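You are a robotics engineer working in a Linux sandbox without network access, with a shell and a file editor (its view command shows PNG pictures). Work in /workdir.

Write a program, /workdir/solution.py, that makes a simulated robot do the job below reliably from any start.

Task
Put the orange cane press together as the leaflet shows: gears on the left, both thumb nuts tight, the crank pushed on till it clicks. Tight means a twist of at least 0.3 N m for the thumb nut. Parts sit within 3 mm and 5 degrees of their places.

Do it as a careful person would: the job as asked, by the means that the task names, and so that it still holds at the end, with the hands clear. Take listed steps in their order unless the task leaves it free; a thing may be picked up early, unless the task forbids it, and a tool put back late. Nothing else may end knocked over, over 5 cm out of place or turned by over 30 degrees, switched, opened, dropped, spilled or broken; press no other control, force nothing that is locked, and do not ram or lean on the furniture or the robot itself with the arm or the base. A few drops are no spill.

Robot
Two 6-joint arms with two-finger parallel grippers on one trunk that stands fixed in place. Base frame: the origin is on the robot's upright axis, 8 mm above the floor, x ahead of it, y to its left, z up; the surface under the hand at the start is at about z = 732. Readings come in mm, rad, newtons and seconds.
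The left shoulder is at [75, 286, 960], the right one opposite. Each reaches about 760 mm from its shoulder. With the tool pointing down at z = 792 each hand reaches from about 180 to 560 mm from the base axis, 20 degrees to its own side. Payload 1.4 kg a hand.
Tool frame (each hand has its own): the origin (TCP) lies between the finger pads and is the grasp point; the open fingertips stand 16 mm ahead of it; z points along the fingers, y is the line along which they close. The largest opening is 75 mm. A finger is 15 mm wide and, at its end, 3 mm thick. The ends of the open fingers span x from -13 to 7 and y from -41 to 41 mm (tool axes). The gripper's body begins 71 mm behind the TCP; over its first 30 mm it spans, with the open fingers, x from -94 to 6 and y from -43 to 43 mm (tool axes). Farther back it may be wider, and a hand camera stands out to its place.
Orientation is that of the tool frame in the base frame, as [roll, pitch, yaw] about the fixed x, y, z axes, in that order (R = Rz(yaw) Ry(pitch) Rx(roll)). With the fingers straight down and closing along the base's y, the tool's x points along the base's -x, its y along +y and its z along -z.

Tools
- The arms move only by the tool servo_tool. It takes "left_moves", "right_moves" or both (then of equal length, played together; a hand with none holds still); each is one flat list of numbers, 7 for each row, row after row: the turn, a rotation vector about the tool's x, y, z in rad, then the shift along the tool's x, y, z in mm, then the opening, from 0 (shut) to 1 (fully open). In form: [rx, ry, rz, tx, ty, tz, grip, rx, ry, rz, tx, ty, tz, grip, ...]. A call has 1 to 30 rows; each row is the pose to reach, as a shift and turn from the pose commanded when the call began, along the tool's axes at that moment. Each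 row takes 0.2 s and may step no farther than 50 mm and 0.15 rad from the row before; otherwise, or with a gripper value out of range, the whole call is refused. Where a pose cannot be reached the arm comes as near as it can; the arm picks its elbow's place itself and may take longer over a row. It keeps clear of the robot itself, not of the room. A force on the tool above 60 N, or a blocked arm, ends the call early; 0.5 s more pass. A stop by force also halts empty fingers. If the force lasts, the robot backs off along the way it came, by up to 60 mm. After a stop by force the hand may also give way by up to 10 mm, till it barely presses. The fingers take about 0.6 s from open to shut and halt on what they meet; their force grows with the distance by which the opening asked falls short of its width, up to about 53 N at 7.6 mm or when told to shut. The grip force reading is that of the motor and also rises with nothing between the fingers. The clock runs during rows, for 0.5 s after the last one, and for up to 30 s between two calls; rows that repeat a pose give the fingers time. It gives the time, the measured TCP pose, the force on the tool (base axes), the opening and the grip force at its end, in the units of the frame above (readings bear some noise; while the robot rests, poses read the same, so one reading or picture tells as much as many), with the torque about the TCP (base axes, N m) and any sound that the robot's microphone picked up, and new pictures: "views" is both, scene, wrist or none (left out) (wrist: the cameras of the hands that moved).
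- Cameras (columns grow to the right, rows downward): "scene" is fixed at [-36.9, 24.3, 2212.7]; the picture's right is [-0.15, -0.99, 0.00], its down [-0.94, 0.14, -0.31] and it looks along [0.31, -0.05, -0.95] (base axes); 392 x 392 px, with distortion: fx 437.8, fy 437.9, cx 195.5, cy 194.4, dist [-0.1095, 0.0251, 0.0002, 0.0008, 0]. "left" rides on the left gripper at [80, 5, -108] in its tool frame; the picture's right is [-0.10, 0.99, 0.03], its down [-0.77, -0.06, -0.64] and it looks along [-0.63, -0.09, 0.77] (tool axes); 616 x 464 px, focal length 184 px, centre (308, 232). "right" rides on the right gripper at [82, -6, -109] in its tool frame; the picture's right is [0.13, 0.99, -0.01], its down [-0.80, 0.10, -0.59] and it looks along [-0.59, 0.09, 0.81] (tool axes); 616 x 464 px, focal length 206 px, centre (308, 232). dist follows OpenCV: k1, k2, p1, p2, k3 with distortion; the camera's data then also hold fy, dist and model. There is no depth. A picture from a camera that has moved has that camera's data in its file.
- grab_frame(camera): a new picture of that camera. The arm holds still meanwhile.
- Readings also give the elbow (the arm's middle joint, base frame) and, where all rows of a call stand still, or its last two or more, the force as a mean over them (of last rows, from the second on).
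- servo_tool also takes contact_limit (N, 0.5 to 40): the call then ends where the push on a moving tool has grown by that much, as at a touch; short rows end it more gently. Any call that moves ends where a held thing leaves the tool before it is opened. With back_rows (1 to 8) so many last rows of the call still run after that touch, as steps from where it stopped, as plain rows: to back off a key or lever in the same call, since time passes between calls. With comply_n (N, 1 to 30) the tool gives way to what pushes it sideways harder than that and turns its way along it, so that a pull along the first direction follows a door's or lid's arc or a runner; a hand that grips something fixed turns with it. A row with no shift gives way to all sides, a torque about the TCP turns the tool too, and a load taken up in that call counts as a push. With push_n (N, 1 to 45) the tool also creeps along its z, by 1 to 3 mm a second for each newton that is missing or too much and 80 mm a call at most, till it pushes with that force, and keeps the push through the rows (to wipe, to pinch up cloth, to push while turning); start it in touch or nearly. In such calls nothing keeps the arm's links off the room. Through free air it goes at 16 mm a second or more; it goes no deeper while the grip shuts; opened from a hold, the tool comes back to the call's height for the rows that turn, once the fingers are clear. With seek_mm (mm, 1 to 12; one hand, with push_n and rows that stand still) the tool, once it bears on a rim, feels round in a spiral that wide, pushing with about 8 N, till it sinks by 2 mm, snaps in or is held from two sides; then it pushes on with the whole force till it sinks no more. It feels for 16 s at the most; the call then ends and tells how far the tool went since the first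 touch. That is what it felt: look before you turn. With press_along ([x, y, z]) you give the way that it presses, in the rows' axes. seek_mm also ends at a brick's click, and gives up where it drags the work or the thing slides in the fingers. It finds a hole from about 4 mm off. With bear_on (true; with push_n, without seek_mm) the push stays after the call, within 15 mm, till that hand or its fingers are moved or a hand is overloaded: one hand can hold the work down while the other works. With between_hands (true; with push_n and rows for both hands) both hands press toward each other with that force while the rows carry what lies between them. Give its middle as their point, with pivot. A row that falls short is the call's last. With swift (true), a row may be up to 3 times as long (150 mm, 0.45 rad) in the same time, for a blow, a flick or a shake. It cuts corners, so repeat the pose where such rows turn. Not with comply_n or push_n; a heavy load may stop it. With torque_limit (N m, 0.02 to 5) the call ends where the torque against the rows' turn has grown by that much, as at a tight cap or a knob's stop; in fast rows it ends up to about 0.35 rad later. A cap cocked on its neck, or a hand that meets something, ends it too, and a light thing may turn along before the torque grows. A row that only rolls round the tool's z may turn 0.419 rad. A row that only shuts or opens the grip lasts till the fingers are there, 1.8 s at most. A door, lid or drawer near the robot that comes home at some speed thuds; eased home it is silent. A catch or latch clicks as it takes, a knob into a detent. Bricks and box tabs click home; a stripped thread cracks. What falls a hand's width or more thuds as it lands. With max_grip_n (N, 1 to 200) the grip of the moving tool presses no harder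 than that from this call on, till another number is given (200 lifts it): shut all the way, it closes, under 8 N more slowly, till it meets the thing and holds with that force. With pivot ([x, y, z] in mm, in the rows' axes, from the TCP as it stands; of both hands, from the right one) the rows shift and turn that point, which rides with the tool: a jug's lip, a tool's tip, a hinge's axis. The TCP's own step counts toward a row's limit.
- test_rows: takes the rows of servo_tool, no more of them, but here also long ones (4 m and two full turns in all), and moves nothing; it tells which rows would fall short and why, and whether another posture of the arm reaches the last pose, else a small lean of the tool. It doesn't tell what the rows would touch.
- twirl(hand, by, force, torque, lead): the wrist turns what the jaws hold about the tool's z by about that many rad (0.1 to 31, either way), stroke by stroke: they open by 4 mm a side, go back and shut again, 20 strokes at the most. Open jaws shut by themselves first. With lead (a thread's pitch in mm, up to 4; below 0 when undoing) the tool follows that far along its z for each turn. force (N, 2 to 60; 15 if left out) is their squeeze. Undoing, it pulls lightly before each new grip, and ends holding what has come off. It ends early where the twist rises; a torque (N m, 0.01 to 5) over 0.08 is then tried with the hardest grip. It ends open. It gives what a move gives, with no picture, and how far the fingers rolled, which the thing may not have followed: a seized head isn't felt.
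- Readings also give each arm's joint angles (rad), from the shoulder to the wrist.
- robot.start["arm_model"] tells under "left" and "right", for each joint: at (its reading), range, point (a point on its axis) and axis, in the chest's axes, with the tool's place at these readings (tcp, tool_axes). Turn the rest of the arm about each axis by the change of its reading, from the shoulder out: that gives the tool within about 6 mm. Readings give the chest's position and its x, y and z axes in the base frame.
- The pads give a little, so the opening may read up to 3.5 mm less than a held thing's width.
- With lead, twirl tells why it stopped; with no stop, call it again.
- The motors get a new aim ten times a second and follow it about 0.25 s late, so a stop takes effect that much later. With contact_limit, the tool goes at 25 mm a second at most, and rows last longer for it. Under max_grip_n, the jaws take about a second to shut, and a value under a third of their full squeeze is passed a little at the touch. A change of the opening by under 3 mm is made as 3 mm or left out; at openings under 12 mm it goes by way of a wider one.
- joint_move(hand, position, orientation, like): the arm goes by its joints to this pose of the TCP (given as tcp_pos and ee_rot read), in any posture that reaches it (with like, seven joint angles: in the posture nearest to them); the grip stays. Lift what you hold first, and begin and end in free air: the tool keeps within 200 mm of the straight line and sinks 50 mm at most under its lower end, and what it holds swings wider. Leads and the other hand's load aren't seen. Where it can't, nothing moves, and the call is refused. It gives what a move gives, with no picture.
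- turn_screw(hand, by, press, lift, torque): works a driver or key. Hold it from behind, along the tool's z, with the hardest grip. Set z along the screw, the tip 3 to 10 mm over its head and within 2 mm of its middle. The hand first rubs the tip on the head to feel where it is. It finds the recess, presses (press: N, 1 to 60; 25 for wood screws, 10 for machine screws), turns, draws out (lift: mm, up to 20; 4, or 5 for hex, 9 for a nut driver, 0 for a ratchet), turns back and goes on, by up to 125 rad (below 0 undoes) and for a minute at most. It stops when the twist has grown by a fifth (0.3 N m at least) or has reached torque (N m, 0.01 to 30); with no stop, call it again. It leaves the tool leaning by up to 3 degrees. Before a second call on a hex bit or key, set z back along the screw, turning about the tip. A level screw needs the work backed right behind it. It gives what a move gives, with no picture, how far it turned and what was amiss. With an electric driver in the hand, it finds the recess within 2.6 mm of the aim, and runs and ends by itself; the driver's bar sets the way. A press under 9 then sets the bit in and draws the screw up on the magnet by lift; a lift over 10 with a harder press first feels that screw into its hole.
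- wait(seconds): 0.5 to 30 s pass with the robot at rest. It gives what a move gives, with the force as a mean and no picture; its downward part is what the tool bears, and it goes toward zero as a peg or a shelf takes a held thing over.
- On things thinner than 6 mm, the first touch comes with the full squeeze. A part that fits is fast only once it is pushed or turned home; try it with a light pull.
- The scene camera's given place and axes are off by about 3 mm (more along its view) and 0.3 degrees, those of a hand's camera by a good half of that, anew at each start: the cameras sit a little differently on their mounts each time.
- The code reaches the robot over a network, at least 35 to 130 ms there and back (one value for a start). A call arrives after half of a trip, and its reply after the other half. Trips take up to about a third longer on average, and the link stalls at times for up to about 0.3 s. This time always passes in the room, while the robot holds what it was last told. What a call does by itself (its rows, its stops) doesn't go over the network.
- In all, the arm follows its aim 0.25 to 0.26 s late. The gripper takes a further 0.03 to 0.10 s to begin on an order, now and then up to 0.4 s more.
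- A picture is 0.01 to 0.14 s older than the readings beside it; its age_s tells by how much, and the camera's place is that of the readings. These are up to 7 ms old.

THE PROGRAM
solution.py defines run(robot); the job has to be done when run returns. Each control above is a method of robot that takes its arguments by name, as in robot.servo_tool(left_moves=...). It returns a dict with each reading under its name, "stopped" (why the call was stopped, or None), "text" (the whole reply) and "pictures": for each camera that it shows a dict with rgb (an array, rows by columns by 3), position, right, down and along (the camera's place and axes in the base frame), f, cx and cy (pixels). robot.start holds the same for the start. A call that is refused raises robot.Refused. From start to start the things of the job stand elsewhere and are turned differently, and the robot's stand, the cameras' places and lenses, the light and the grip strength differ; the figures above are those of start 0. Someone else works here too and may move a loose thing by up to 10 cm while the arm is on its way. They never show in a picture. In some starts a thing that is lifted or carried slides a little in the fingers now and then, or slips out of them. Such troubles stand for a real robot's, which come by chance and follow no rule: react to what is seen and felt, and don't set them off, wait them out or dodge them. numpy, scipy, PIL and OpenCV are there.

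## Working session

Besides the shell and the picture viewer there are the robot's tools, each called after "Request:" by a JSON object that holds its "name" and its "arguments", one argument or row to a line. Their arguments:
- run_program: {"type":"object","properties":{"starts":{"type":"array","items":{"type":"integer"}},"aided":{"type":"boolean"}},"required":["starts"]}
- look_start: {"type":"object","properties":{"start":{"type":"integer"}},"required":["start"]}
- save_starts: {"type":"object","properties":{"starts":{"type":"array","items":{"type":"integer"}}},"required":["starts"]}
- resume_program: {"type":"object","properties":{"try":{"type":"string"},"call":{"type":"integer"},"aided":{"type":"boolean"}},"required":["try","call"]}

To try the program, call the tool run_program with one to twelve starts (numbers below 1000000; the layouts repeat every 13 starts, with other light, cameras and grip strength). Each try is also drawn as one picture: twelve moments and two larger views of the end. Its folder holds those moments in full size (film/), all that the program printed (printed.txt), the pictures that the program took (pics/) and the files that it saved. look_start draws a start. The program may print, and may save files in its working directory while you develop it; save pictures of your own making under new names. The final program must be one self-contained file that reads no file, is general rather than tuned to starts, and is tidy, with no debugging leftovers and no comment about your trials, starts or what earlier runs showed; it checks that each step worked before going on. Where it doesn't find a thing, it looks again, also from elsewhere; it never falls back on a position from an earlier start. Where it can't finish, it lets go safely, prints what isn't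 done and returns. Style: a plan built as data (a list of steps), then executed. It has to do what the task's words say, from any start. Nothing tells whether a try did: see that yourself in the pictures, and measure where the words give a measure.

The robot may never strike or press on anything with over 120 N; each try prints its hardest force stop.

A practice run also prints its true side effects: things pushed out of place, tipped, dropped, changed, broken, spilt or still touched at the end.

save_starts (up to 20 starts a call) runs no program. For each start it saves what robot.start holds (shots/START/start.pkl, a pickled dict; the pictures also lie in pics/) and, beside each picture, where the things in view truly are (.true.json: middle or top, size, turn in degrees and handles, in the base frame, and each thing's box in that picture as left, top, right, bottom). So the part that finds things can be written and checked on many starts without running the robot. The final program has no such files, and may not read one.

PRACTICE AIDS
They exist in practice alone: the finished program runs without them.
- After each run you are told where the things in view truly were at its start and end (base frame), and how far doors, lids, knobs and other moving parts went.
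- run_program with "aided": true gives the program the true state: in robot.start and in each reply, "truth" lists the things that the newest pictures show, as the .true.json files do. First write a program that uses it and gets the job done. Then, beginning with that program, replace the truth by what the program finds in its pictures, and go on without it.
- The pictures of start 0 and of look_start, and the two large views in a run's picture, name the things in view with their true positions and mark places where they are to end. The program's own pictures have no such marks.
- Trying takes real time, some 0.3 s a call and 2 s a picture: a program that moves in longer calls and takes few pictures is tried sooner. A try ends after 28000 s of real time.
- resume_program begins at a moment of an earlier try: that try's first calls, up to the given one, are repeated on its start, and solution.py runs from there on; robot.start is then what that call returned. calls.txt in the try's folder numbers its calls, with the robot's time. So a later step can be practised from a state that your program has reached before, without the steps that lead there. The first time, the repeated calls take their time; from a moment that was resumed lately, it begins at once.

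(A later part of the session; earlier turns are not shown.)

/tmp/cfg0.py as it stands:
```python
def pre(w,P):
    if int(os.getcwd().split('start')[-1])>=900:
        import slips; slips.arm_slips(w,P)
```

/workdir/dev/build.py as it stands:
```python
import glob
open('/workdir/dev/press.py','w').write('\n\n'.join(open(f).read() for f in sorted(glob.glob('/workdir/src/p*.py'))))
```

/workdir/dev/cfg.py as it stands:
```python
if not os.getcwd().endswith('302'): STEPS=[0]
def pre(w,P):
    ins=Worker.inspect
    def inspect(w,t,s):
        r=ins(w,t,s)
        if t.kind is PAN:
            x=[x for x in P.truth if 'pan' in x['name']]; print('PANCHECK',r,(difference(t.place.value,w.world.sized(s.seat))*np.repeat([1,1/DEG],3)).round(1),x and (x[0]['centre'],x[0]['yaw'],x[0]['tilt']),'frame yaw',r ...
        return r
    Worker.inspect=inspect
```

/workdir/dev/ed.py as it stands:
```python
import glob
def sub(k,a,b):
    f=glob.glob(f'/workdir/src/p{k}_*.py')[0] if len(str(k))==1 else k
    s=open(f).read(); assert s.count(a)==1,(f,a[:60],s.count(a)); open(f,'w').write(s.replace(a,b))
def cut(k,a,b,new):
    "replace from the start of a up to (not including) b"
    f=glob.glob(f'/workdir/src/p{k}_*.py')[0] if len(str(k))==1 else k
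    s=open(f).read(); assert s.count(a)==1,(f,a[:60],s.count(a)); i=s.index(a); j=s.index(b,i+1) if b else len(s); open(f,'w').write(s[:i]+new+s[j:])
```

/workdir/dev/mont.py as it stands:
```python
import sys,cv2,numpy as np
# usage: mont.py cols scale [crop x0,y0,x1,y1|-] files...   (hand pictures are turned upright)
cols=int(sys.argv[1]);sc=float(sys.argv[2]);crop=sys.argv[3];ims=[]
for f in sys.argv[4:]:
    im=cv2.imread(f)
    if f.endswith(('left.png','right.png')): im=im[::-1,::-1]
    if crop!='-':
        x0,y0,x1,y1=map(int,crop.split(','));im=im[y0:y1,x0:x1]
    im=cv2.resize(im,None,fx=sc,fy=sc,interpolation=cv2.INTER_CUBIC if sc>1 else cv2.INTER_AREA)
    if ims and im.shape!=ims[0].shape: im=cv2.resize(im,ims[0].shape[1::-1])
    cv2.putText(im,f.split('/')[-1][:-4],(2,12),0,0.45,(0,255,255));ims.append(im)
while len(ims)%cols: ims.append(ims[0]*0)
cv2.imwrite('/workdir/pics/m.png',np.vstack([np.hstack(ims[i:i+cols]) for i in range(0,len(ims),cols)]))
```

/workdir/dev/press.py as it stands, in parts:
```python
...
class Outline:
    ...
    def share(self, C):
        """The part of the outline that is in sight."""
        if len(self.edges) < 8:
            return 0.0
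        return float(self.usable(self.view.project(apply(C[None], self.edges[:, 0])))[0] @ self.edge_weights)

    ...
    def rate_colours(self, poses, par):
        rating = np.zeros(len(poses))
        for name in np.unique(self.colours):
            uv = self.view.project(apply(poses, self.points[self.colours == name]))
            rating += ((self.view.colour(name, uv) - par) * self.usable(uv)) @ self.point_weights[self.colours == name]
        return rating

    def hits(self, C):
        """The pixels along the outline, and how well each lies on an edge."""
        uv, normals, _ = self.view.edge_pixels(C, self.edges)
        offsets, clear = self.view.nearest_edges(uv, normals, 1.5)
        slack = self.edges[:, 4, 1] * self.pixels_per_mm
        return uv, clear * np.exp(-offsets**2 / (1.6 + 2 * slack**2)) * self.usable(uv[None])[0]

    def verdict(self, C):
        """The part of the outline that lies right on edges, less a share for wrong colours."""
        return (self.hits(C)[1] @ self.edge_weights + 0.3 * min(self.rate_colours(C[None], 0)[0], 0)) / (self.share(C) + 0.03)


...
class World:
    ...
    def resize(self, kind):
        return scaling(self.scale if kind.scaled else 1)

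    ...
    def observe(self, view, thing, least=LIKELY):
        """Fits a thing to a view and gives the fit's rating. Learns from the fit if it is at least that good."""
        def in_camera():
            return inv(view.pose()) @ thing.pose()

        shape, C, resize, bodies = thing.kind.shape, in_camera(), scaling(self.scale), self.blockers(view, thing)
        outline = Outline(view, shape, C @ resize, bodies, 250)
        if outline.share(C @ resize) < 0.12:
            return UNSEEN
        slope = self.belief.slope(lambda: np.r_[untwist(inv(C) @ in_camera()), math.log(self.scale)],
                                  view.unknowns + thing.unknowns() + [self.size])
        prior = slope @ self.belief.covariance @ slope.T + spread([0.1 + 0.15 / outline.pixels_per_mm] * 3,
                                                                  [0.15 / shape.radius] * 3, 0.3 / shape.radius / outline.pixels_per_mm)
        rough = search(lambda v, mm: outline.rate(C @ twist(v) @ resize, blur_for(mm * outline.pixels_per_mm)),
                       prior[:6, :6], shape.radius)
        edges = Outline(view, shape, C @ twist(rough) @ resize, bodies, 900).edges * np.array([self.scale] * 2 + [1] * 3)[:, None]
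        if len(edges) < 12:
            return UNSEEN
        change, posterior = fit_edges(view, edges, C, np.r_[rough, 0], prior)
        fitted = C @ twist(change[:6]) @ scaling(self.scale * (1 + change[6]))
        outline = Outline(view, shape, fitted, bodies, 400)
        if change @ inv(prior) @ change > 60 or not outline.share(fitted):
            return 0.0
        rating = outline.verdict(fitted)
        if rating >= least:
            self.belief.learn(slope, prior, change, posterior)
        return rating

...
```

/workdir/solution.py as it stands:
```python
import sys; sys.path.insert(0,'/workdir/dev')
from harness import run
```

Request:
{"name": "run_program", "arguments": {
  "starts": [302,300,301,304,305],
  "aided": true
}}

```text
start 302: the program ran to its end; ended at 1939 s after 963 calls; force stops 0; side effects: none; picture: runs/060_start302/film.png
truly, at the start (base frame, mm): juice pan middle [394.0, -353.0, 749.0], turned -89.0 degrees; brass bearing middle [683.0, 176.0, 748.0], turned 147.0 degrees; brass bearing middle [315.0, 195.0, 748.0], turned -114.0 degrees; white bearing middle [499.0, 360.0, 760.0], turned 79.0 degrees; white bearing middle [393.0, 287.0, 760.0], turned -175.0 degrees; black bearing middle [621.0, 315.0, 754.0], turned -108.0 degrees; black bearing middle [400.0, 215.0, 754.0], turned -39.0 degrees; green gear roller middle [542.0, -333.0, 770.0], turned -68.0 degrees; blue gear roller middle [596.0, -289.0, 770.0], turned -52.0 degrees; top plate middle [524.0, 78.0, 752.0], turned -25.0 degrees; thumb nut middle [342.0, -91.0, 745.0], turned 83.0 degrees; thumb nut middle [384.0, -185.0, 745.0], turned 97.0 degrees; press crank middle [331.0, 56.0, 749.0], turned 37.0 degrees; roller rest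 middle [569.0, -311.0, 745.0], turned -39.0 degrees; press leaflet middle [840.0, -264.0, 870.0], turned -89.0 degrees
truly, at the end (base frame, mm): juice pan middle [468.0, -93.0, 760.0], turned -86.0 degrees; brass bearing middle [470.0, -151.0, 793.0], turned 93.0 degrees; white bearing middle [470.0, -151.0, 826.0], turned 93.0 degrees; black bearing middle [470.0, -151.0, 866.0], turned -87.0 degrees; green gear roller middle [466.0, -88.0, 803.0], turned -177.0 degrees; blue gear roller middle [467.0, -100.0, 849.0], turned 3.0 degrees; top plate middle [465.0, -93.0, 898.0], turned -87.0 degrees; thumb nut middle [498.0, -149.0, 900.0], turned 94.0 degrees; thumb nut middle [435.0, -38.0, 900.0], turned 144.0 degrees; press crank middle [474.0, -217.0, 811.0], turned 7.0 degrees

start 300: the program ran to its end; ended at 838 s after 310 calls; force stops 0; side effects: none; picture: runs/060_start300/film.png
truly, at the start (base frame, mm): juice pan middle [687.0, -39.0, 761.0], turned 59.0 degrees; brass bearing middle [438.0, -263.0, 760.0], turned 131.0 degrees; brass bearing middle [354.0, -107.0, 760.0], turned 117.0 degrees; white bearing middle [315.0, -192.0, 772.0], turned -103.0 degrees; white bearing middle [444.0, 3.0, 772.0], turned 156.0 degrees; black bearing middle [418.0, 110.0, 766.0], turned 58.0 degrees; black bearing middle [520.0, 134.0, 766.0], turned 23.0 degrees; green gear roller middle [510.0, -335.0, 783.0], turned -98.0 degrees; blue gear roller middle [585.0, -341.0, 783.0], turned -116.0 degrees; top plate middle [377.0, -363.0, 764.0], turned -143.0 degrees; thumb nut middle [426.0, 183.0, 758.0], turned 3.0 degrees; thumb nut middle [585.0, 121.0, 758.0], turned 59.0 degrees; press crank middle [326.0, 65.0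, 761.0], turned 160.0 degrees; roller rest middle [547.0, -338.0, 759.0], turned -84.0 degrees; press leaflet middle [838.0, -381.0, 882.0], turned -70.0 degrees
truly, at the end (base frame, mm): juice pan middle [476.0, -136.0, 772.0], turned 94.0 degrees; brass bearing middle [438.0, -263.0, 760.0], turned 131.0 degrees; brass bearing middle [354.0, -107.0, 760.0], turned 117.0 degrees; white bearing middle [315.0, -192.0, 772.0], turned -103.0 degrees; white bearing middle [444.0, 3.0, 772.0], turned 156.0 degrees; black bearing middle [418.0, 110.0, 766.0], turned 58.0 degrees; black bearing middle [520.0, 134.0, 766.0], turned 23.0 degrees; green gear roller middle [510.0, -335.0, 783.0], turned -98.0 degrees; blue gear roller middle [585.0, -341.0, 783.0], turned -116.0 degrees; top plate middle [377.0, -363.0, 764.0], turned -143.0 degrees; thumb nut middle [426.0, 183.0, 758.0], turned 3.0 degrees; thumb nut middle [585.0, 121.0, 758.0], turned 59.0 degrees; press crank middle [326.0, 65.0, 761.0], turned 160.0 degrees; roller rest middle [547.0, -338.0, 759.0], turned -84.0 degrees

start 301: the program ran to its end; ended at 203 s after 85 calls; force stops 0; side effects: none; picture: runs/060_start301/film.png
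truly, at the start (base frame, mm): juice pan middle [382.0, -407.0, 744.0], turned -108.0 degrees; brass bearing middle [415.0, -296.0, 743.0], turned 163.0 degrees; brass bearing middle [495.0, 137.0, 743.0], turned 4.0 degrees; white bearing middle [374.0, 272.0, 756.0], turned -101.0 degrees; white bearing middle [528.0, 73.0, 756.0], turned -174.0 degrees; black bearing middle [348.0, -71.0, 749.0], turned -141.0 degrees; black bearing middle [564.0, 244.0, 749.0], turned 117.0 degrees; green gear roller middle [534.0, -355.0, 765.0], turned -161.0 degrees; blue gear roller middle [605.0, -374.0, 765.0], turned -160.0 degrees; top plate middle [672.0, -69.0, 747.0], turned 17.0 degrees; thumb nut middle [403.0, -140.0, 741.0], turned 49.0 degrees; thumb nut middle [392.0, 197.0, 741.0], turned -55.0 degrees; press crank middle [383.0, 66.0, 744.0], turned 33.0 degrees; roller rest middle [569.0, -364.0, 740.0], turned -95.0 degrees
truly, at the end (base frame, mm): juice pan middle [498.0, -151.0, 757.0], turned -96.0 degrees; brass bearing middle [415.0, -296.0, 743.0], turned 163.0 degrees; brass bearing middle [495.0, 137.0, 743.0], turned 4.0 degrees; white bearing middle [374.0, 272.0, 756.0], turned -101.0 degrees; white bearing middle [528.0, 73.0, 756.0], turned -174.0 degrees; black bearing middle [348.0, -71.0, 749.0], turned -141.0 degrees; black bearing middle [564.0, 244.0, 749.0], turned 117.0 degrees; green gear roller middle [534.0, -355.0, 765.0], turned -161.0 degrees; blue gear roller middle [605.0, -374.0, 765.0], turned -160.0 degrees; top plate middle [672.0, -69.0, 747.0], turned 17.0 degrees; thumb nut middle [403.0, -140.0, 741.0], turned 49.0 degrees; thumb nut middle [392.0, 197.0, 741.0], turned -55.0 degrees; press crank middle [383.0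, 66.0, 744.0], turned 33.0 degrees; roller rest middle [569.0, -364.0, 740.0], turned -95.0 degrees

start 304: the program ran to its end; ended at 364 s after 160 calls; force stops 0; side effects: none; picture: runs/060_start304/film.png
truly, at the start (base frame, mm): juice pan middle [380.0, 173.0, 756.0], turned 179.0 degrees; brass bearing middle [378.0, 307.0, 755.0], turned -67.0 degrees; brass bearing middle [283.0, 176.0, 755.0], turned 161.0 degrees; white bearing middle [367.0, 365.0, 768.0], turned 174.0 degrees; white bearing middle [711.0, 255.0, 768.0], turned -74.0 degrees; black bearing middle [478.0, 282.0, 761.0], turned 88.0 degrees; black bearing middle [297.0, 262.0, 761.0], turned 5.0 degrees; green gear roller middle [558.0, -261.0, 779.0], turned -43.0 degrees; blue gear roller middle [619.0, -219.0, 779.0], turned -48.0 degrees; top plate middle [636.0, 133.0, 759.0], turned 65.0 degrees; thumb nut middle [353.0, 18.0, 753.0], turned 94.0 degrees; thumb nut middle [315.0, -142.0, 753.0], turned -105.0 degrees; press crank middle [370.0, -266.0, 756.0], turned 170.0 degrees; roller rest middle [588.0, -240.0, 753.0], turned -44.0 degrees; press leaflet middle [831.0, -233.0, 876.0], turned -79.0 degrees
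truly, at the end (base frame, mm): juice pan middle [482.0, -40.0, 769.0], turned 91.0 degrees; brass bearing middle [378.0, 307.0, 755.0], turned -67.0 degrees; brass bearing middle [283.0, 176.0, 755.0], turned 161.0 degrees; white bearing middle [367.0, 365.0, 768.0], turned 174.0 degrees; white bearing middle [711.0, 255.0, 768.0], turned -74.0 degrees; black bearing middle [478.0, 282.0, 761.0], turned 88.0 degrees; black bearing middle [297.0, 262.0, 761.0], turned 5.0 degrees; green gear roller middle [558.0, -261.0, 779.0], turned -43.0 degrees; blue gear roller middle [619.0, -219.0, 779.0], turned -48.0 degrees; top plate middle [636.0, 133.0, 759.0], turned 65.0 degrees; thumb nut middle [353.0, 18.0, 753.0], turned 94.0 degrees; thumb nut middle [315.0, -142.0, 753.0], turned -105.0 degrees; press crank middle [370.0, -266.0, 756.0], turned 170.0 degrees; roller rest middle [588.0, -240.0, 753.0], turned -44.0 degrees

start 305: the program ran to its end; ended at 297 s after 127 calls; force stops 0; side effects: none; picture: runs/060_start305/film.png
truly, at the start (base frame, mm): juice pan middle [328.0, -7.0, 761.0], turned 1.0 degrees; brass bearing middle [438.0, -123.0, 760.0], turned 162.0 degrees; brass bearing middle [215.0, 49.0, 760.0], turned 63.0 degrees; white bearing middle [459.0, 190.0, 773.0], turned -150.0 degrees; white bearing middle [535.0, 99.0, 773.0], turned -27.0 degrees; black bearing middle [483.0, -219.0, 766.0], turned 139.0 degrees; black bearing middle [386.0, 227.0, 766.0], turned -26.0 degrees; green gear roller middle [672.0, -203.0, 784.0], turned -48.0 degrees; blue gear roller middle [733.0, -167.0, 784.0], turned -50.0 degrees; top plate middle [607.0, 241.0, 764.0], turned 101.0 degrees; thumb nut middle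 [237.0, 156.0, 758.0], turned -132.0 degrees; thumb nut middle [345.0, 326.0, 758.0], turned 88.0 degrees; press crank middle [579.0, -331.0, 761.0], turned -119.0 degrees; roller rest middle [702.0, -185.0, 758.0], turned -49.0 degrees
truly, at the end (base frame, mm): juice pan middle [514.0, -36.0, 774.0], turned -48.0 degrees; brass bearing middle [438.0, -123.0, 760.0], turned 162.0 degrees; brass bearing middle [215.0, 49.0, 760.0], turned 63.0 degrees; white bearing middle [459.0, 190.0, 773.0], turned -150.0 degrees; white bearing middle [535.0, 99.0, 773.0], turned -27.0 degrees; black bearing middle [483.0, -219.0, 766.0], turned 139.0 degrees; black bearing middle [386.0, 227.0, 766.0], turned -26.0 degrees; green gear roller middle [672.0, -203.0, 784.0], turned -48.0 degrees; blue gear roller middle [733.0, -167.0, 784.0], turned -50.0 degrees; top plate middle [607.0, 241.0, 764.0], turned 101.0 degrees; thumb nut middle [345.0, 326.0, 758.0], turned 88.0 degrees; press crank middle [579.0, -331.0, 761.0], turned -119.0 degrees; roller rest middle [702.0, -185.0, 758.0], turned -49.0 degrees
```

```bash
cd /workdir; cp dev/press.py solution.py; cd dev; python3 pans2.py 060; for s in 300 301 302 304 305; do echo $s; grep -h "PANCHECK\|^[a-z].*: " ../runs/060_start$s/log.txt | cut -c1-150; done; grep -A14 "right white bearing t=" ../runs/060_start302/log.txt | grep "white\|confirm\|track\|tried" | cut -c1-170 | head -20
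```

```text
300 74 40.5 [  62.  -174.3] 22 T 3 seen [-2.5  2.   0.4  0.2  3.8  1.6] nudge
300 101   -  [  66.8 -172.9] 23 T 0 seen [-2.1  0.6 -0.1  0.1  0.2  1.6] nudge
300 148   -  [  66.8 -172.9] 23 T 0 seen [-0.1  1.6  0.2 -0.4  1.6  1.5] 
300 210 29.6 [  67.4 -171.7] 22 T 0 seen [-0.2  1.8  0.2 -0.4  0.3  0.4] 
300 274 29.5 [  68.  -173.6] 21 T 0 seen [ 0.6 -0.  -0.2  0.   2.1  0.5] nudge
300 297   -  [  68.  -173.6] 21 T 0 seen [ 1.3 -0.3 -0.2  0.1  0.2  0.4] ok
301 73 29.7 [ 105.5 -179.4] 4 T 0 seen [ 1.8 -0.2 -0.   0.   0.4  0.1] ok
302 82 34.7 [1.5 0.6] 0 T 0 seen [ 0.8  0.4 -0.2 -0.2  1.2  1. ] ok
304 83 29.3 [146.7 100.6] -1 T 0 seen [ 1.5  2.1 -0.2  0.1  1.   0.2] 
304 147 30.0 [149.7 100.5] -1 T 0 seen [ 1.5 -1.  -0.3  0.   0.9  0.2] ok
305 115 29.2 [ 129.8 -197.5] 33 T 0 seen [ 0.4 -0.6  0.   0.   1.  -0. ] ok
300
PANCHECK True [-2.5  2.   0.4  0.2  3.8  1.6] ([470.0, -135.0, 775.0], 95.0, 3) frame yaw 3.3
juice pan: the juice pan did not sit right
PANCHECK True [-2.1  0.6  3.2  0.1  0.2  1.6] ([475.0, -135.0, 772.0], 96.0, 0) frame yaw 3.3
juice pan: the juice pan did not sit right
PANCHECK True [-0.1  1.6  0.2 -0.4  1.6  1.5] ([475.0, -135.0, 772.0], 96.0, 0) frame yaw 3.3
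juice pan: the juice pan did not sit right
PANCHECK True [-0.1  1.7  0.1 -0.3  0.3  0.4] ([476.0, -134.0, 772.0], 95.0, 0) frame yaw 3.2
juice pan: the juice pan did not sit right
PANCHECK True [ 0.6 -0.1 -0.   0.   2.1  0.5] ([476.0, -136.0, 772.0], 94.0, 0) frame yaw 3.2
juice pan: the juice pan did not sit right
PANCHECK False [-5.1 -1.7  6.  -0.1  2.2  0.3] ([476.0, -136.0, 772.0], 94.0, 0) frame yaw 3.2
301
PANCHECK False [ 0.3 -0.4 -0.  -0.   1.5  0.1] ([498.0, -151.0, 757.0], -96.0, 0) frame yaw -6.0
302
PANCHECK False [ 0.5 -0.5  0.4 -0.2  1.5  0.8] ([468.0, -93.0, 760.0], -86.0, 0) frame yaw 1.4
right brass bearing: there is no place to put the brass bearing
right white bearing: the white bearing is not seen in the fingers
right white bearing: the white bearing is not seen in the fingers
304
PANCHECK True [ 1.5  2.1 -0.1  0.1  1.   0.2] ([482.0, -37.0, 769.0], 91.0, 0) frame yaw 1.5
juice pan: the juice pan did not sit right
PANCHECK False [ 2.5 -0.5 -0.3  0.3  0.5  0.5] ([482.0, -40.0, 769.0], 91.0, 0) frame yaw 1.5
305
juice pan: the right arm stopped short: stopped in row 15 (right hand): the held thing left the tool; the commanded pose is now the measured one
PANCHECK False [ 0.3 -0.8  0.2  0.2  1.6  0.1] ([514.0, -36.0, 774.0], -48.0, 0) frame yaw 42.8
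[260] right white bearing t=616 cpu=74
  [262] confirm 0.73 frame -1.00 moved [ 0.2 -0.8  0.1 -0.   0.   0.4] true [452.6 -91.1 737. ]
[267] right white bearing t=632 cpu=75
  [268] track 67 69 fr -100 moved [-1.1 -0.2  1.  -0.6  1.   0. ] true [452.7 -91.4 736. ] tilt 1.2/1
  [271] track 70 65 fr -100 moved [-0.3 -0.1  0.1 -0.1  0.2 -0.1] true [458.5 -95.7 734.7] tilt 0.2/1
[276] right white bearing t=651 cpu=76
  [280] confirm 0.55 frame 0.60 moved [ 1.1  2.   0.1  0.   0.  -0.1] true [457.6 -96.9 737.1]
[286] right white bearing t=676 cpu=77
  [287] track 38 36 38 fr -100 moved [0. 0. 0. 0. 0. 0.] true [459.  -99.3 736.9] tilt 0.2/0
right white bearing: the white bearing is not seen in the fingers
[291] right white bearing t=688 cpu=77
  [293] confirm 0.61 frame -1.00 moved [-2.1 -2.5  0.   0.   0.   0.6] true [457.7 -96.6 737.1]
[303] right white bearing t=705 cpu=78
  [304] track 38 38 39 fr -100 moved [0. 0. 0. 0. 0. 0.] true [459.5 -98.5 736.3] tilt 0.7/1
right white bearing: the white bearing is not seen in the fingers
[308] right white bearing t=717 cpu=78
  [310] confirm 0.47 frame -1.00 moved [0. 0. 0. 0. 0. 0.] true [458.  -97.6 737. ]
  [310] tried 0.48 frame -1.00 moved [ 0.6  1.6  0.1  0.   0.  -0.1] true [457.4 -99.2 737. ]
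[317] right white bearing t=734 cpu=80
  [318] track 42 45 43 fr -100 moved [-3.3 -2.1  1.3 -1.1  2.4  0.7] true [460.2 -97.4 734.5] tilt 3.0/0
```

```bash
cd /workdir/runs/060_start302/ov; python3 /workdir/dev/mont.py 3 0.75 - 280.jpg 287.jpg 304.jpg; cp /workdir/pics/m.png /tmp/a.png; cd ../raw; python3 - <<'E'
import cv2,numpy as np
a=cv2.imread('/tmp/a.png'); b=np.hstack([cv2.resize(cv2.imread(f'{n}.png')[::-1,::-1][130:390,180:440],(390,390)) for n in (280,287,304)])
cv2.imwrite('/workdir/pics/m.png',np.vstack([a,b]))
E
```

```text
(no output)
```

View /workdir/pics/m.png

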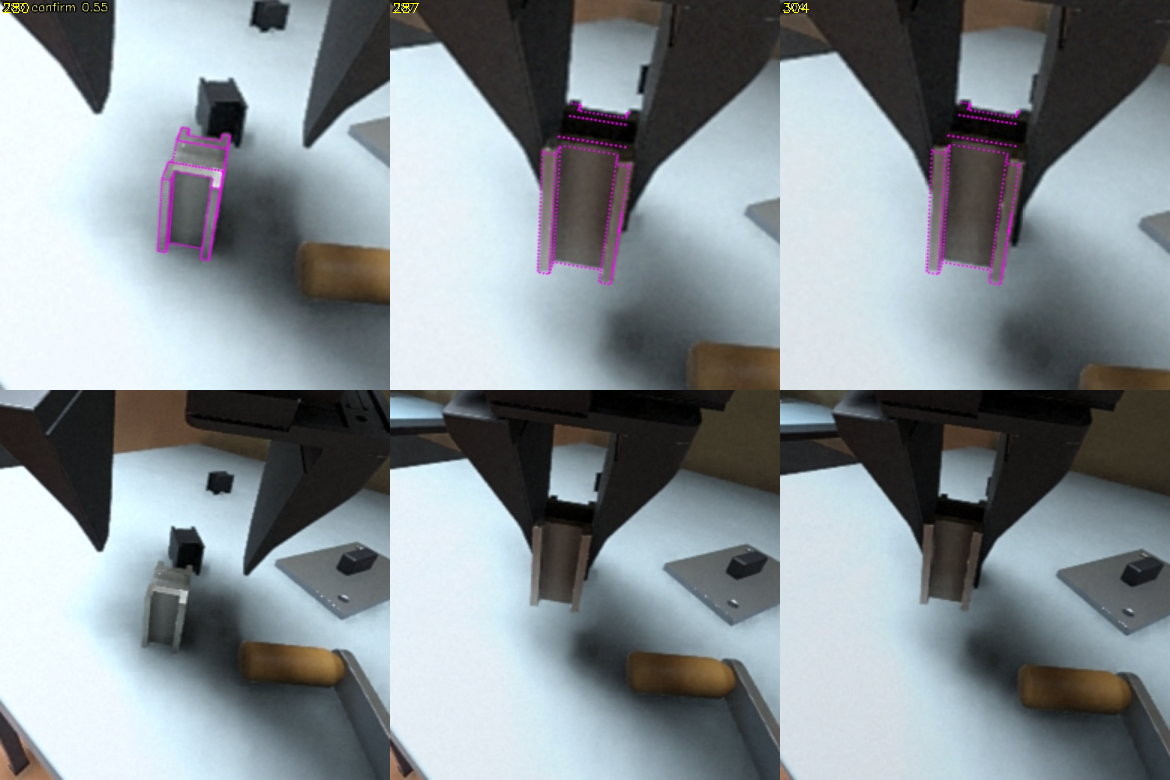

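```bash
cd /workdir/dev; python3 - <<'E'
from ed import *
sub(3,'''    def verdict(self, C):
        """The part of the outline that lies right on edges, less a share for wrong colours."""
        return (self.hits(C)[1] @ self.edge_weights + 0.3 * min(self.rate_colours(C[None], 0)[0], 0)) / (self.share(C) + 0.03)
''','''    def verdict(self, C, shaded=False):
        """The part of the outline that lies right on edges, less a share for wrong colours, which tell less in shade."""
        fault = (0.15 if shaded else 0.3) * min(self.rate_colours(C[None], 0)[0], 0)
        return (self.hits(C)[1] @ self.edge_weights + fault) / (self.share(C) + 0.03)
''')
sub(6,'rating = outline.verdict(fitted)','rating = outline.verdict(fitted, shaded=thing.carrier in self.arms)')
E
python3 build.py; cd ..; cp dev/press.py solution.py; python3 /tmp/unused.py; cp /tmp/cfg0.py dev/cfg.py; cp solution.py dev/solution_061.py; cp -r src dev/src_061; python3 -c "import solution"
```

```text
def run 2393
arg let_go thing 2089
arg let_go pose 2089
arg take_out step 2157
```

Request:
{"name": "run_program", "arguments": {
  "starts": [307,308,309,310,311,312,315],
  "aided": false
}}

```text
start 307: the program ran to its end; ended at 1675 s after 779 calls; force stops 0; side effects: none; picture: runs/061_start307/film.png
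truly, at the start (base frame, mm): juice pan middle [278.0, 196.0, 745.0], turned -96.0 degrees; brass bearing middle [316.0, 488.0, 744.0], turned -47.0 degrees; brass bearing middle [462.0, 275.0, 744.0], turned -85.0 degrees; white bearing middle [387.0, 391.0, 756.0], turned -156.0 degrees; white bearing middle [427.0, 116.0, 756.0], turned -81.0 degrees; black bearing middle [315.0, 40.0, 750.0], turned 46.0 degrees; black bearing middle [481.0, 147.0, 750.0], turned -150.0 degrees; green gear roller middle [474.0, -254.0, 766.0], turned -71.0 degrees; blue gear roller middle [546.0, -240.0, 766.0], turned -68.0 degrees; top plate middle [647.0, 164.0, 748.0], turned -32.0 degrees; thumb nut middle [245.0, 92.0, 742.0], turned -104.0 degrees; thumb nut middle [302.0, -65.0, 742.0], turned -159.0 degrees; press crank middle [281.0, -199.0, 745.0], turned 175.0 degrees; roller rest middle [510.0, -247.0, 742.0], turned -68.0 degrees; press leaflet middle [749.0, -223.0, 866.0], turned -98.0 degrees
truly, at the end (base frame, mm): juice pan middle [418.0, -10.0, 757.0], turned 89.0 degrees; brass bearing middle [420.0, -67.0, 789.0], turned -91.0 degrees; brass bearing middle [421.0, 47.0, 789.0], turned -91.0 degrees; white bearing middle [420.0, -67.0, 822.0], turned -91.0 degrees; white bearing middle [421.0, 47.0, 822.0], turned -90.0 degrees; black bearing middle [420.0, 47.0, 861.0], turned 89.0 degrees; black bearing middle [420.0, -66.0, 861.0], turned -91.0 degrees; green gear roller middle [421.0, -4.0, 799.0], turned 180.0 degrees; blue gear roller middle [419.0, -15.0, 845.0], turned 0.0 degrees; top plate middle [421.0, -9.0, 894.0], turned -91.0 degrees; thumb nut middle [448.0, -67.0, 895.0], turned 163.0 degrees; thumb nut middle [392.0, 47.0, 895.0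], turned -57.0 degrees; press crank middle [401.0, -131.0, 812.0], turned 180.0 degrees
juice pan: the left arm stopped short: stopped in row 15 (left hand): the held thing left the tool; the commanded pose is now the measured one
juice pan: the juice pan did not sit right
The press is put together.

start 308: the program ran to its end; ended at 2010 s after 1042 calls; force stops 1, the hardest at 68 N; side effects: none; picture: runs/061_start308/film.png
truly, at the start (base frame, mm): juice pan middle [426.0, 136.0, 742.0], turned -93.0 degrees; brass bearing middle [416.0, -86.0, 741.0], turned 40.0 degrees; brass bearing middle [420.0, -186.0, 741.0], turned 77.0 degrees; white bearing middle [347.0, 337.0, 753.0], turned -119.0 degrees; white bearing middle [565.0, 143.0, 753.0], turned -179.0 degrees; black bearing middle [405.0, 265.0, 747.0], turned -167.0 degrees; black bearing middle [346.0, 240.0, 747.0], turned 87.0 degrees; green gear roller middle [525.0, -278.0, 763.0], turned -87.0 degrees; blue gear roller middle [599.0, -283.0, 763.0], turned -84.0 degrees; top plate middle [676.0, 46.0, 745.0], turned 104.0 degrees; thumb nut middle [385.0, -12.0, 739.0], turned 175.0 degrees; thumb nut middle [437.0, 410.0, 739.0], turned -91.0 degrees; press crank middle [392.0, -310.0, 742.0], turned 172.0 degrees
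truly, at the end (base frame, mm): juice pan middle [517.0, -73.0, 754.0], turned -86.0 degrees; brass bearing middle [512.0, -16.0, 786.0], turned 94.0 degrees; brass bearing middle [520.0, -129.0, 786.0], turned 94.0 degrees; white bearing middle [520.0, -130.0, 820.0], turned 94.0 degrees; white bearing middle [512.0, -16.0, 820.0], turned -86.0 degrees; black bearing middle [512.0, -16.0, 859.0], turned -86.0 degrees; black bearing middle [520.0, -130.0, 859.0], turned -86.0 degrees; green gear roller middle [516.0, -67.0, 797.0], turned -176.0 degrees; blue gear roller middle [516.0, -78.0, 842.0], turned 4.0 degrees; top plate middle [517.0, -74.0, 891.0], turned 94.0 degrees; thumb nut middle [483.0, -18.0, 893.0], turned -80.0 degrees; thumb nut middle [548.0, -128.0, 893.0], turned -62.0 degrees; press crank middle [524.0, -195.0, 805.0], turned -176.0 degrees
juice pan: the juice pan did not sit right
left black bearing: the black bearing is not where it was
left thumb nut: the right arm stopped short: stopped in row 2 (right hand): the force on the tool passed its limit at 68 N (the readings are from after the stop); the commanded pose is now the measured one
The press is put together.

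start 309: the program ran to its end; ended at 1996 s after 997 calls; force stops 0; side effects: none; picture: runs/061_start309/film.png
truly, at the start (base frame, mm): juice pan middle [362.0, 50.0, 760.0], turned -130.0 degrees; brass bearing middle [346.0, -97.0, 759.0], turned -71.0 degrees; brass bearing middle [450.0, -324.0, 759.0], turned -16.0 degrees; white bearing middle [479.0, 38.0, 771.0], turned -81.0 degrees; white bearing middle [529.0, 335.0, 771.0], turned 131.0 degrees; black bearing middle [331.0, 247.0, 765.0], turned 82.0 degrees; black bearing middle [428.0, 323.0, 765.0], turned 17.0 degrees; green gear roller middle [561.0, -361.0, 783.0], turned -111.0 degrees; blue gear roller middle [627.0, -389.0, 783.0], turned -102.0 degrees; top plate middle [421.0, -423.0, 763.0], turned 15.0 degrees; thumb nut middle [571.0, 39.0, 757.0], turned -25.0 degrees; thumb nut middle [381.0, 170.0, 757.0], turned -74.0 degrees; press crank middle [651.0, 202.0, 760.0], turned 1.0 degrees; roller rest middle [594.0, -375.0, 759.0], turned -101.0 degrees; press leaflet middle [789.0, -262.0, 882.0], turned -85.0 degrees
truly, at the end (base frame, mm): juice pan middle [499.0, -141.0, 772.0], turned -84.0 degrees; brass bearing middle [506.0, -195.0, 803.0], turned -83.0 degrees; white bearing middle [507.0, -194.0, 835.0], turned 96.0 degrees; green gear roller middle [500.0, -133.0, 813.0], turned -174.0 degrees; top plate middle [502.0, -139.0, 905.0], turned 96.0 degrees; thumb nut middle [467.0, -89.0, 906.0], turned 69.0 degrees; thumb nut middle [534.0, -192.0, 906.0], turned -63.0 degrees; press crank middle [514.0, -257.0, 821.0], turned 8.0 degrees
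juice pan: the right arm stopped short: stopped in row 11 (right hand): the held thing left the tool; the commanded pose is now the measured one
juice pan: the juice pan did not sit right
left black bearing: the right arm stopped short: stopped in row 8 (right hand): the held thing left the tool; the commanded pose is now the measured one
crank: there is no place to put the crank
The press is put together.

start 310: the program ran to its end; ended at 1761 s after 879 calls; force stops 0; side effects: none; picture: runs/061_start310/film.png
truly, at the start (base frame, mm): juice pan middle [393.0, 209.0, 756.0], turned 131.0 degrees; brass bearing middle [387.0, -149.0, 755.0], turned 133.0 degrees; brass bearing middle [341.0, -75.0, 755.0], turned -46.0 degrees; white bearing middle [311.0, 384.0, 768.0], turned -151.0 degrees; white bearing middle [496.0, 243.0, 768.0], turned -91.0 degrees; black bearing middle [324.0, 108.0, 761.0], turned 124.0 degrees; black bearing middle [327.0, 320.0, 761.0], turned -104.0 degrees; green gear roller middle [525.0, -228.0, 777.0], turned -89.0 degrees; blue gear roller middle [601.0, -201.0, 777.0], turned -142.0 degrees; top plate middle [648.0, 114.0, 759.0], turned -113.0 degrees; thumb nut middle [605.0, 341.0, 753.0], turned 28.0 degrees; thumb nut middle [316.0, -24.0, 753.0], turned -99.0 degrees; press crank middle [376.0, -234.0, 756.0], turned 173.0 degrees; roller rest middle [561.0, -211.0, 753.0], turned -55.0 degrees; press leaflet middle [843.0, -285.0, 877.0], turned -81.0 degrees
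truly, at the end (base frame, mm): juice pan middle [471.0, -22.0, 769.0], turned 97.0 degrees; brass bearing middle [480.0, -80.0, 802.0], turned 97.0 degrees; white bearing middle [480.0, -79.0, 837.0], turned 97.0 degrees; black bearing middle [480.0, -80.0, 878.0], turned 97.0 degrees; green gear roller middle [472.0, -15.0, 813.0], turned -173.0 degrees; blue gear roller middle [473.0, -27.0, 861.0], turned 7.0 degrees; top plate middle [472.0, -20.0, 912.0], turned -83.0 degrees; thumb nut middle [509.0, -76.0, 914.0], turned -72.0 degrees; thumb nut middle [436.0, 35.0, 914.0], turned 114.0 degrees; press crank middle [489.0, -148.0, 822.0], turned 7.0 degrees
juice pan: the juice pan did not sit right
right white bearing: the white bearing is not where it was
The press is put together.

start 311: the program ran to its end; ended at 2029 s after 941 calls; force stops 0; side effects: none; picture: runs/061_start311/film.png
truly, at the start (base frame, mm): juice pan middle [290.0, -346.0, 743.0], turned 78.0 degrees; brass bearing middle [306.0, -183.0, 742.0], turned 15.0 degrees; brass bearing middle [491.0, 55.0, 742.0], turned 93.0 degrees; white bearing middle [314.0, 219.0, 754.0], turned -26.0 degrees; white bearing middle [540.0, -80.0, 754.0], turned 25.0 degrees; black bearing middle [448.0, 204.0, 748.0], turned 130.0 degrees; black bearing middle [393.0, 249.0, 748.0], turned 15.0 degrees; green gear roller middle [530.0, -293.0, 764.0], turned -93.0 degrees; blue gear roller middle [600.0, -310.0, 764.0], turned -97.0 degrees; top plate middle [709.0, -6.0, 746.0], turned 166.0 degrees; thumb nut middle [320.0, -47.0, 739.0], turned -32.0 degrees; thumb nut middle [534.0, 302.0, 739.0], turned 135.0 degrees; press crank middle [351.0, 99.0,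 743.0], turned -165.0 degrees; roller rest middle [565.0, -301.0, 739.0], turned -93.0 degrees
truly, at the end (base frame, mm): juice pan middle [440.0, -101.0, 755.0], turned -93.0 degrees; white bearing middle [441.0, -41.0, 824.0], turned -93.0 degrees; white bearing middle [435.0, -159.0, 824.0], turned -94.0 degrees; black bearing middle [448.0, 204.0, 748.0], turned 130.0 degrees; black bearing middle [393.0, 249.0, 748.0], turned 15.0 degrees; green gear roller middle [439.0, -92.0, 800.0], turned 177.0 degrees; blue gear roller middle [600.0, -310.0, 764.0], turned -116.0 degrees; top plate middle [709.0, -6.0, 746.0], turned 166.0 degrees; thumb nut middle [320.0, -47.0, 739.0], turned -32.0 degrees; thumb nut middle [534.0, 302.0, 739.0], turned 135.0 degrees; press crank middle [351.0, 99.0, 743.0], turned -165.0 degrees
left white bearing: the white bearing is gone
right white bearing: the white bearing is not where it was
blue gear roller: the blue gear roller is gone
blue gear roller: the blue gear roller is gone
blue gear roller: no blue gear roller is seen
blue gear roller: no blue gear roller is seen
blue gear roller: no blue gear roller is seen
blue gear roller: no blue gear roller is seen
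blue gear roller: no blue gear roller is seen
blue gear roller: no blue gear roller is seen
blue gear roller: no blue gear roller is seen
blue gear roller: no blue gear roller is seen
blue gear roller: no blue gear roller is seen
blue gear roller: no blue gear roller is seen
blue gear roller: no blue gear roller is seen
blue gear roller: no blue gear roller is seen
blue gear roller: the blue gear roller is gone
blue gear roller: no blue gear roller is seen
blue gear roller: no blue gear roller is seen
blue gear roller: no blue gear roller is seen
blue gear roller: no blue gear roller is seen
blue gear roller: no blue gear roller is seen
blue gear roller: no blue gear roller is seen
blue gear roller: no blue gear roller is seen
blue gear roller: no blue gear roller is seen
blue gear roller: no blue gear roller is seen
blue gear roller: no blue gear roller is seen
blue gear roller: no blue gear roller is seen
blue gear roller: no blue gear roller is seen
blue gear roller: no blue gear roller is seen
blue gear roller: no blue gear roller is seen
blue gear roller: no blue gear roller is seen
Not done: blue gear roller, left black bearing, right black bearing, top plate, left thumb nut, right thumb nut, crank

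start 312: the program ran to its end; ended at 1751 s after 823 calls; force stops 0; side effects: none; picture: runs/061_start312/film.png
truly, at the start (base frame, mm): juice pan middle [320.0, -429.0, 743.0], turned 139.0 degrees; brass bearing middle [380.0, 180.0, 742.0], turned 132.0 degrees; brass bearing middle [427.0, 296.0, 742.0], turned -20.0 degrees; white bearing middle [366.0, 323.0, 754.0], turned -145.0 degrees; white bearing middle [362.0, -39.0, 754.0], turned 85.0 degrees; black bearing middle [561.0, 227.0, 748.0], turned 171.0 degrees; black bearing middle [480.0, -15.0, 748.0], turned 160.0 degrees; green gear roller middle [488.0, -415.0, 764.0], turned -178.0 degrees; blue gear roller middle [561.0, -435.0, 764.0], turned 180.0 degrees; top plate middle [637.0, -24.0, 746.0], turned 148.0 degrees; thumb nut middle [347.0, -132.0, 740.0], turned -89.0 degrees; thumb nut middle [291.0, -102.0, 740.0], turned 36.0 degrees; press crank middle [333.0, 48.0, 743.0], turned 126.0 degrees
truly, at the end (base frame, mm): juice pan middle [458.0, -155.0, 755.0], turned -92.0 degrees; brass bearing middle [458.0, -98.0, 787.0], turned 88.0 degrees; brass bearing middle [455.0, -210.0, 787.0], turned 88.0 degrees; white bearing middle [455.0, -211.0, 819.0], turned 88.0 degrees; white bearing middle [458.0, -98.0, 819.0], turned 88.0 degrees; black bearing middle [458.0, -98.0, 858.0], turned -92.0 degrees; green gear roller middle [456.0, -147.0, 797.0], turned 178.0 degrees; blue gear roller middle [457.0, -159.0, 841.0], turned -2.0 degrees; top plate middle [457.0, -153.0, 890.0], turned 88.0 degrees; thumb nut middle [430.0, -98.0, 891.0], turned 10.0 degrees; thumb nut middle [482.0, -211.0, 891.0], turned 92.0 degrees; press crank middle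 [453.0, -273.0, 805.0], turned -1.0 degrees
juice pan: the juice pan did not sit right
right white bearing: the white bearing is not where it was
The press is put together.

start 315: the program ran to its end; ended at 2110 s after 1029 calls; force stops 0; side effects: none; picture: runs/061_start315/film.png
truly, at the start (base frame, mm): juice pan middle [394.0, -353.0, 749.0], turned -89.0 degrees; brass bearing middle [683.0, 176.0, 748.0], turned 147.0 degrees; brass bearing middle [315.0, 195.0, 748.0], turned -114.0 degrees; white bearing middle [499.0, 360.0, 760.0], turned 79.0 degrees; white bearing middle [393.0, 287.0, 760.0], turned -175.0 degrees; black bearing middle [621.0, 315.0, 754.0], turned -108.0 degrees; black bearing middle [400.0, 215.0, 754.0], turned -39.0 degrees; green gear roller middle [542.0, -333.0, 770.0], turned -68.0 degrees; blue gear roller middle [596.0, -289.0, 770.0], turned -52.0 degrees; top plate middle [524.0, 78.0, 752.0], turned -25.0 degrees; thumb nut middle [342.0, -91.0, 745.0], turned 83.0 degrees; thumb nut middle [384.0, -185.0, 745.0], turned 97.0 degrees; press crank middle [331.0, 56.0, 749.0], turned 37.0 degrees; roller rest middle [569.0, -311.0, 745.0], turned -39.0 degrees; press leaflet middle [840.0, -264.0, 870.0], turned -89.0 degrees
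truly, at the end (base frame, mm): juice pan middle [466.0, -93.0, 760.0], turned -87.0 degrees; brass bearing middle [469.0, -151.0, 793.0], turned 94.0 degrees; white bearing middle [470.0, -151.0, 826.0], turned 93.0 degrees; black bearing middle [470.0, -151.0, 866.0], turned -87.0 degrees; green gear roller middle [466.0, -88.0, 803.0], turned -177.0 degrees; blue gear roller middle [467.0, -102.0, 849.0], turned -177.0 degrees; top plate middle [465.0, -95.0, 898.0], turned -87.0 degrees; thumb nut middle [498.0, -149.0, 900.0], turned 103.0 degrees; thumb nut middle [435.0, -38.0, 900.0], turned 155.0 degrees; press crank middle [473.0, -219.0, 811.0], turned 176.0 degrees
left black bearing: the black bearing has fallen out
The press is put together.
```

```bash
cd /workdir/runs/061_start311/pics; ls *.png | sed 's/.png//' | sort -n | tr '\n' ' ' | cut -c1-1700
```

```text
000_left 000_right 000_scene 009_scene 011_left 014_left 016_left 018_left 023_right 026_right 028_right 030_right 036_right 045_right 052_left 053_right 055_left 056_right 060_left 061_right 064_left 065_right 100_right 106_left 111_right 116_left 121_right 129_right 136_left 137_right 139_left 140_right 156_right 158_right 167_right 172_left 173_right 175_left 176_right 185_right 187_right 194_right 198_left 200_right 202_left 203_right 211_left 212_right 215_left 216_right 226_left 227_right 236_left 237_right 249_right 252_right 254_right 264_right 268_left 269_right 271_left 272_right 282_right 285_scene 287_left 289_left 291_left 293_left 297_right 299_right 301_right 303_right 309_right 311_right 315_right 317_right 327_right 330_right 338_right 345_right 348_right 356_right 363_right 367_left 368_right 370_left 371_right 383_right 385_right 387_scene 389_left 391_left 393_left 395_left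 398_right 400_right 402_right 404_right 408_right 410_scene 412_left 414_left 416_left 418_left 422_right 424_right 426_right 428_right 431_scene 433_left 435_left 437_left 439_left 443_right 445_right 447_right 449_right 452_scene 454_left 456_left 458_left 460_left 464_right 466_right 468_right 470_right 473_scene 475_left 477_left 479_left 481_left 484_right 486_right 488_right 490_right 492_scene 494_left 496_left 498_left 500_left 504_right 506_right 508_right 510_right 513_scene 515_left 517_left 519_left 521_left 525_right 527_right 529_right 531_right 534_scene 536_left 538_left 540_left 542_left 546_right 548_right 550_right 552_right 555_scene 557_left 559_left 561_left 563_left 566_right 568_right 570_right 572_right 574_scene 576_left 578_left 580_left 582_left 586_right
```

```bash
cd /workdir/runs/061_start311/pics; python3 /workdir/dev/mont.py 3 0.72 - 282_right.png 385_right.png 408_right.png 387_scene.png 398_right.png 400_right.png
```

```text
(no output)
```

View /workdir/pics/m.png

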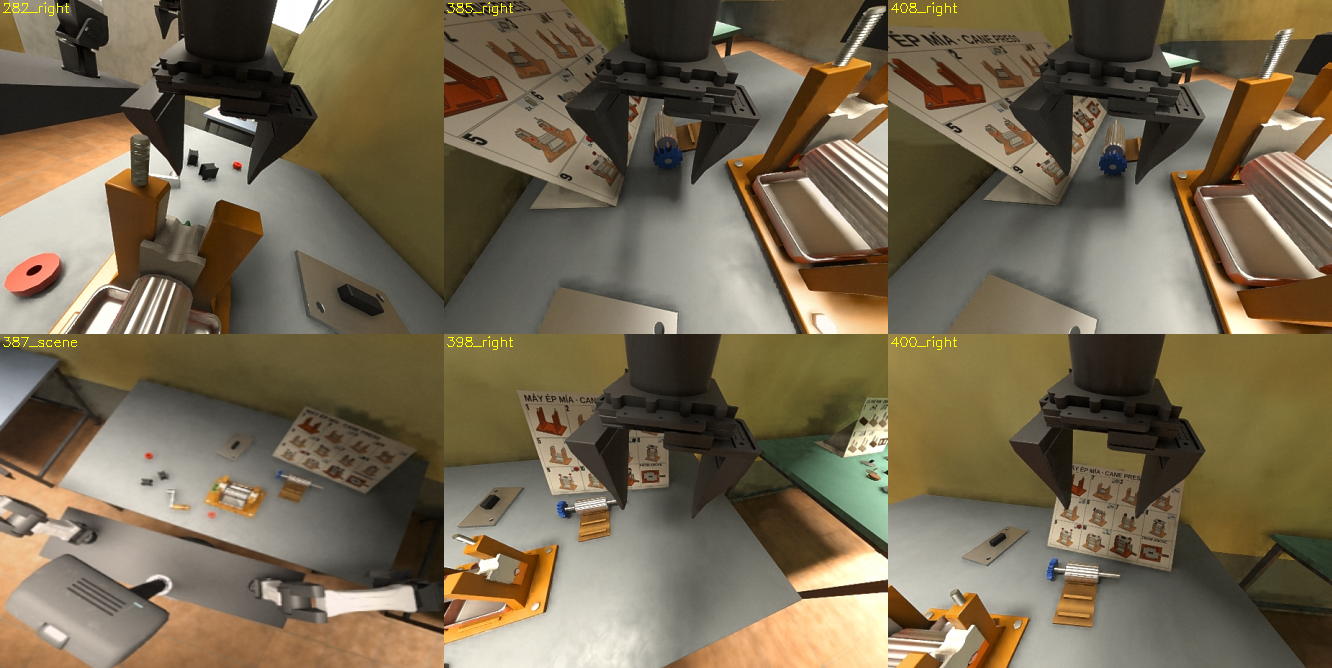

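```bash
cd /workdir; grep -n -A14 "^def roller_solids" src/p2_shapes.py; sed -n 1,112p src/p2_shapes.py | grep -n -A32 "def edges_seen" ; : > dev/cfg.py; printf "import sys; sys.path.insert(0,'/workdir/dev')\nfrom harness import run\n" > solution.py; df -h /workdir | tail -1
```

```text
150:def roller_solids(colour, end, at=(0, 0)):
151-    return [("fluted", lathe([(-44, 19), (-41, 22), (41, 22), (44, 19)], "y", at, 20)),
152-            ("steel", lathe([(-end, 5), (1 - end, 6), (87.5, 6)], "y", at, 16)),
153-            (colour, lathe([(74.5, 23.5), (86.5, 23.5)], "y", at, 20))]
154-
155-
156-def rest_solids():
157-    rails = [box((x + side * 16.5, x + side * 22.5), 38, (8, 18)) for x in (-REST_SPACING, REST_SPACING) for side in (-1, 1)]
158-    return [("warm", solid) for solid in [box(68.5, 45.5, (0, 8))] + rails]
159-
160-
161-def pan_shape():
162-    def rim(inset):
163-        arc = (48, 39.6) + (7 - inset) * np.array([(1, 0), (0.71, 0.71), (0, 1)])
164-        return np.vstack([arc, arc[::-1] * (-1, 1), -arc, arc[::-1] * (1, -1)])
94:    def edges_seen(self, eye, most):
95-        rows = self.edges.copy()
96-        front1, front2 = (((eye - rows[:, 0]) * rows[:, k]).sum(1) > 0 for k in (2, 3))
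97-        rows[:, 4, 2] = np.where(front1 ^ front2, 1.0, 0.35) / (1 + (200 * rows[:, 4, 1] / norm(eye - rows[:, 0]))**4)
98-        rows = rows[(front1 ^ front2) | (front1 & (rows[:, 4, 0] > 0))]
99-        stride = len(rows) // most + 1
100-        rows = rows[::stride] * np.array([1, stride, 1, 1, 1])[:, None]
101-        return rows[~self.hides(eye, rows[:, 0])]
102-
103-    def faces_seen(self, eye, most):
104-        """Points on the faces in sight, how squarely they are seen and their colours."""
105-        points, normals, colours = self.faces
106-        squarely = (unit(eye - points) * normals).sum(1)
107-        i = np.flatnonzero((squarely > 0.15) & ~np.isin(colours, PLAIN))
108-        i = i[::len(i) // most + 1]
109-        i = i[~self.hides(eye, points[i])]
110-        return points[i], squarely[i], colours[i]
111-
112-
/dev/vda        252G   20G   62G  24% /
```

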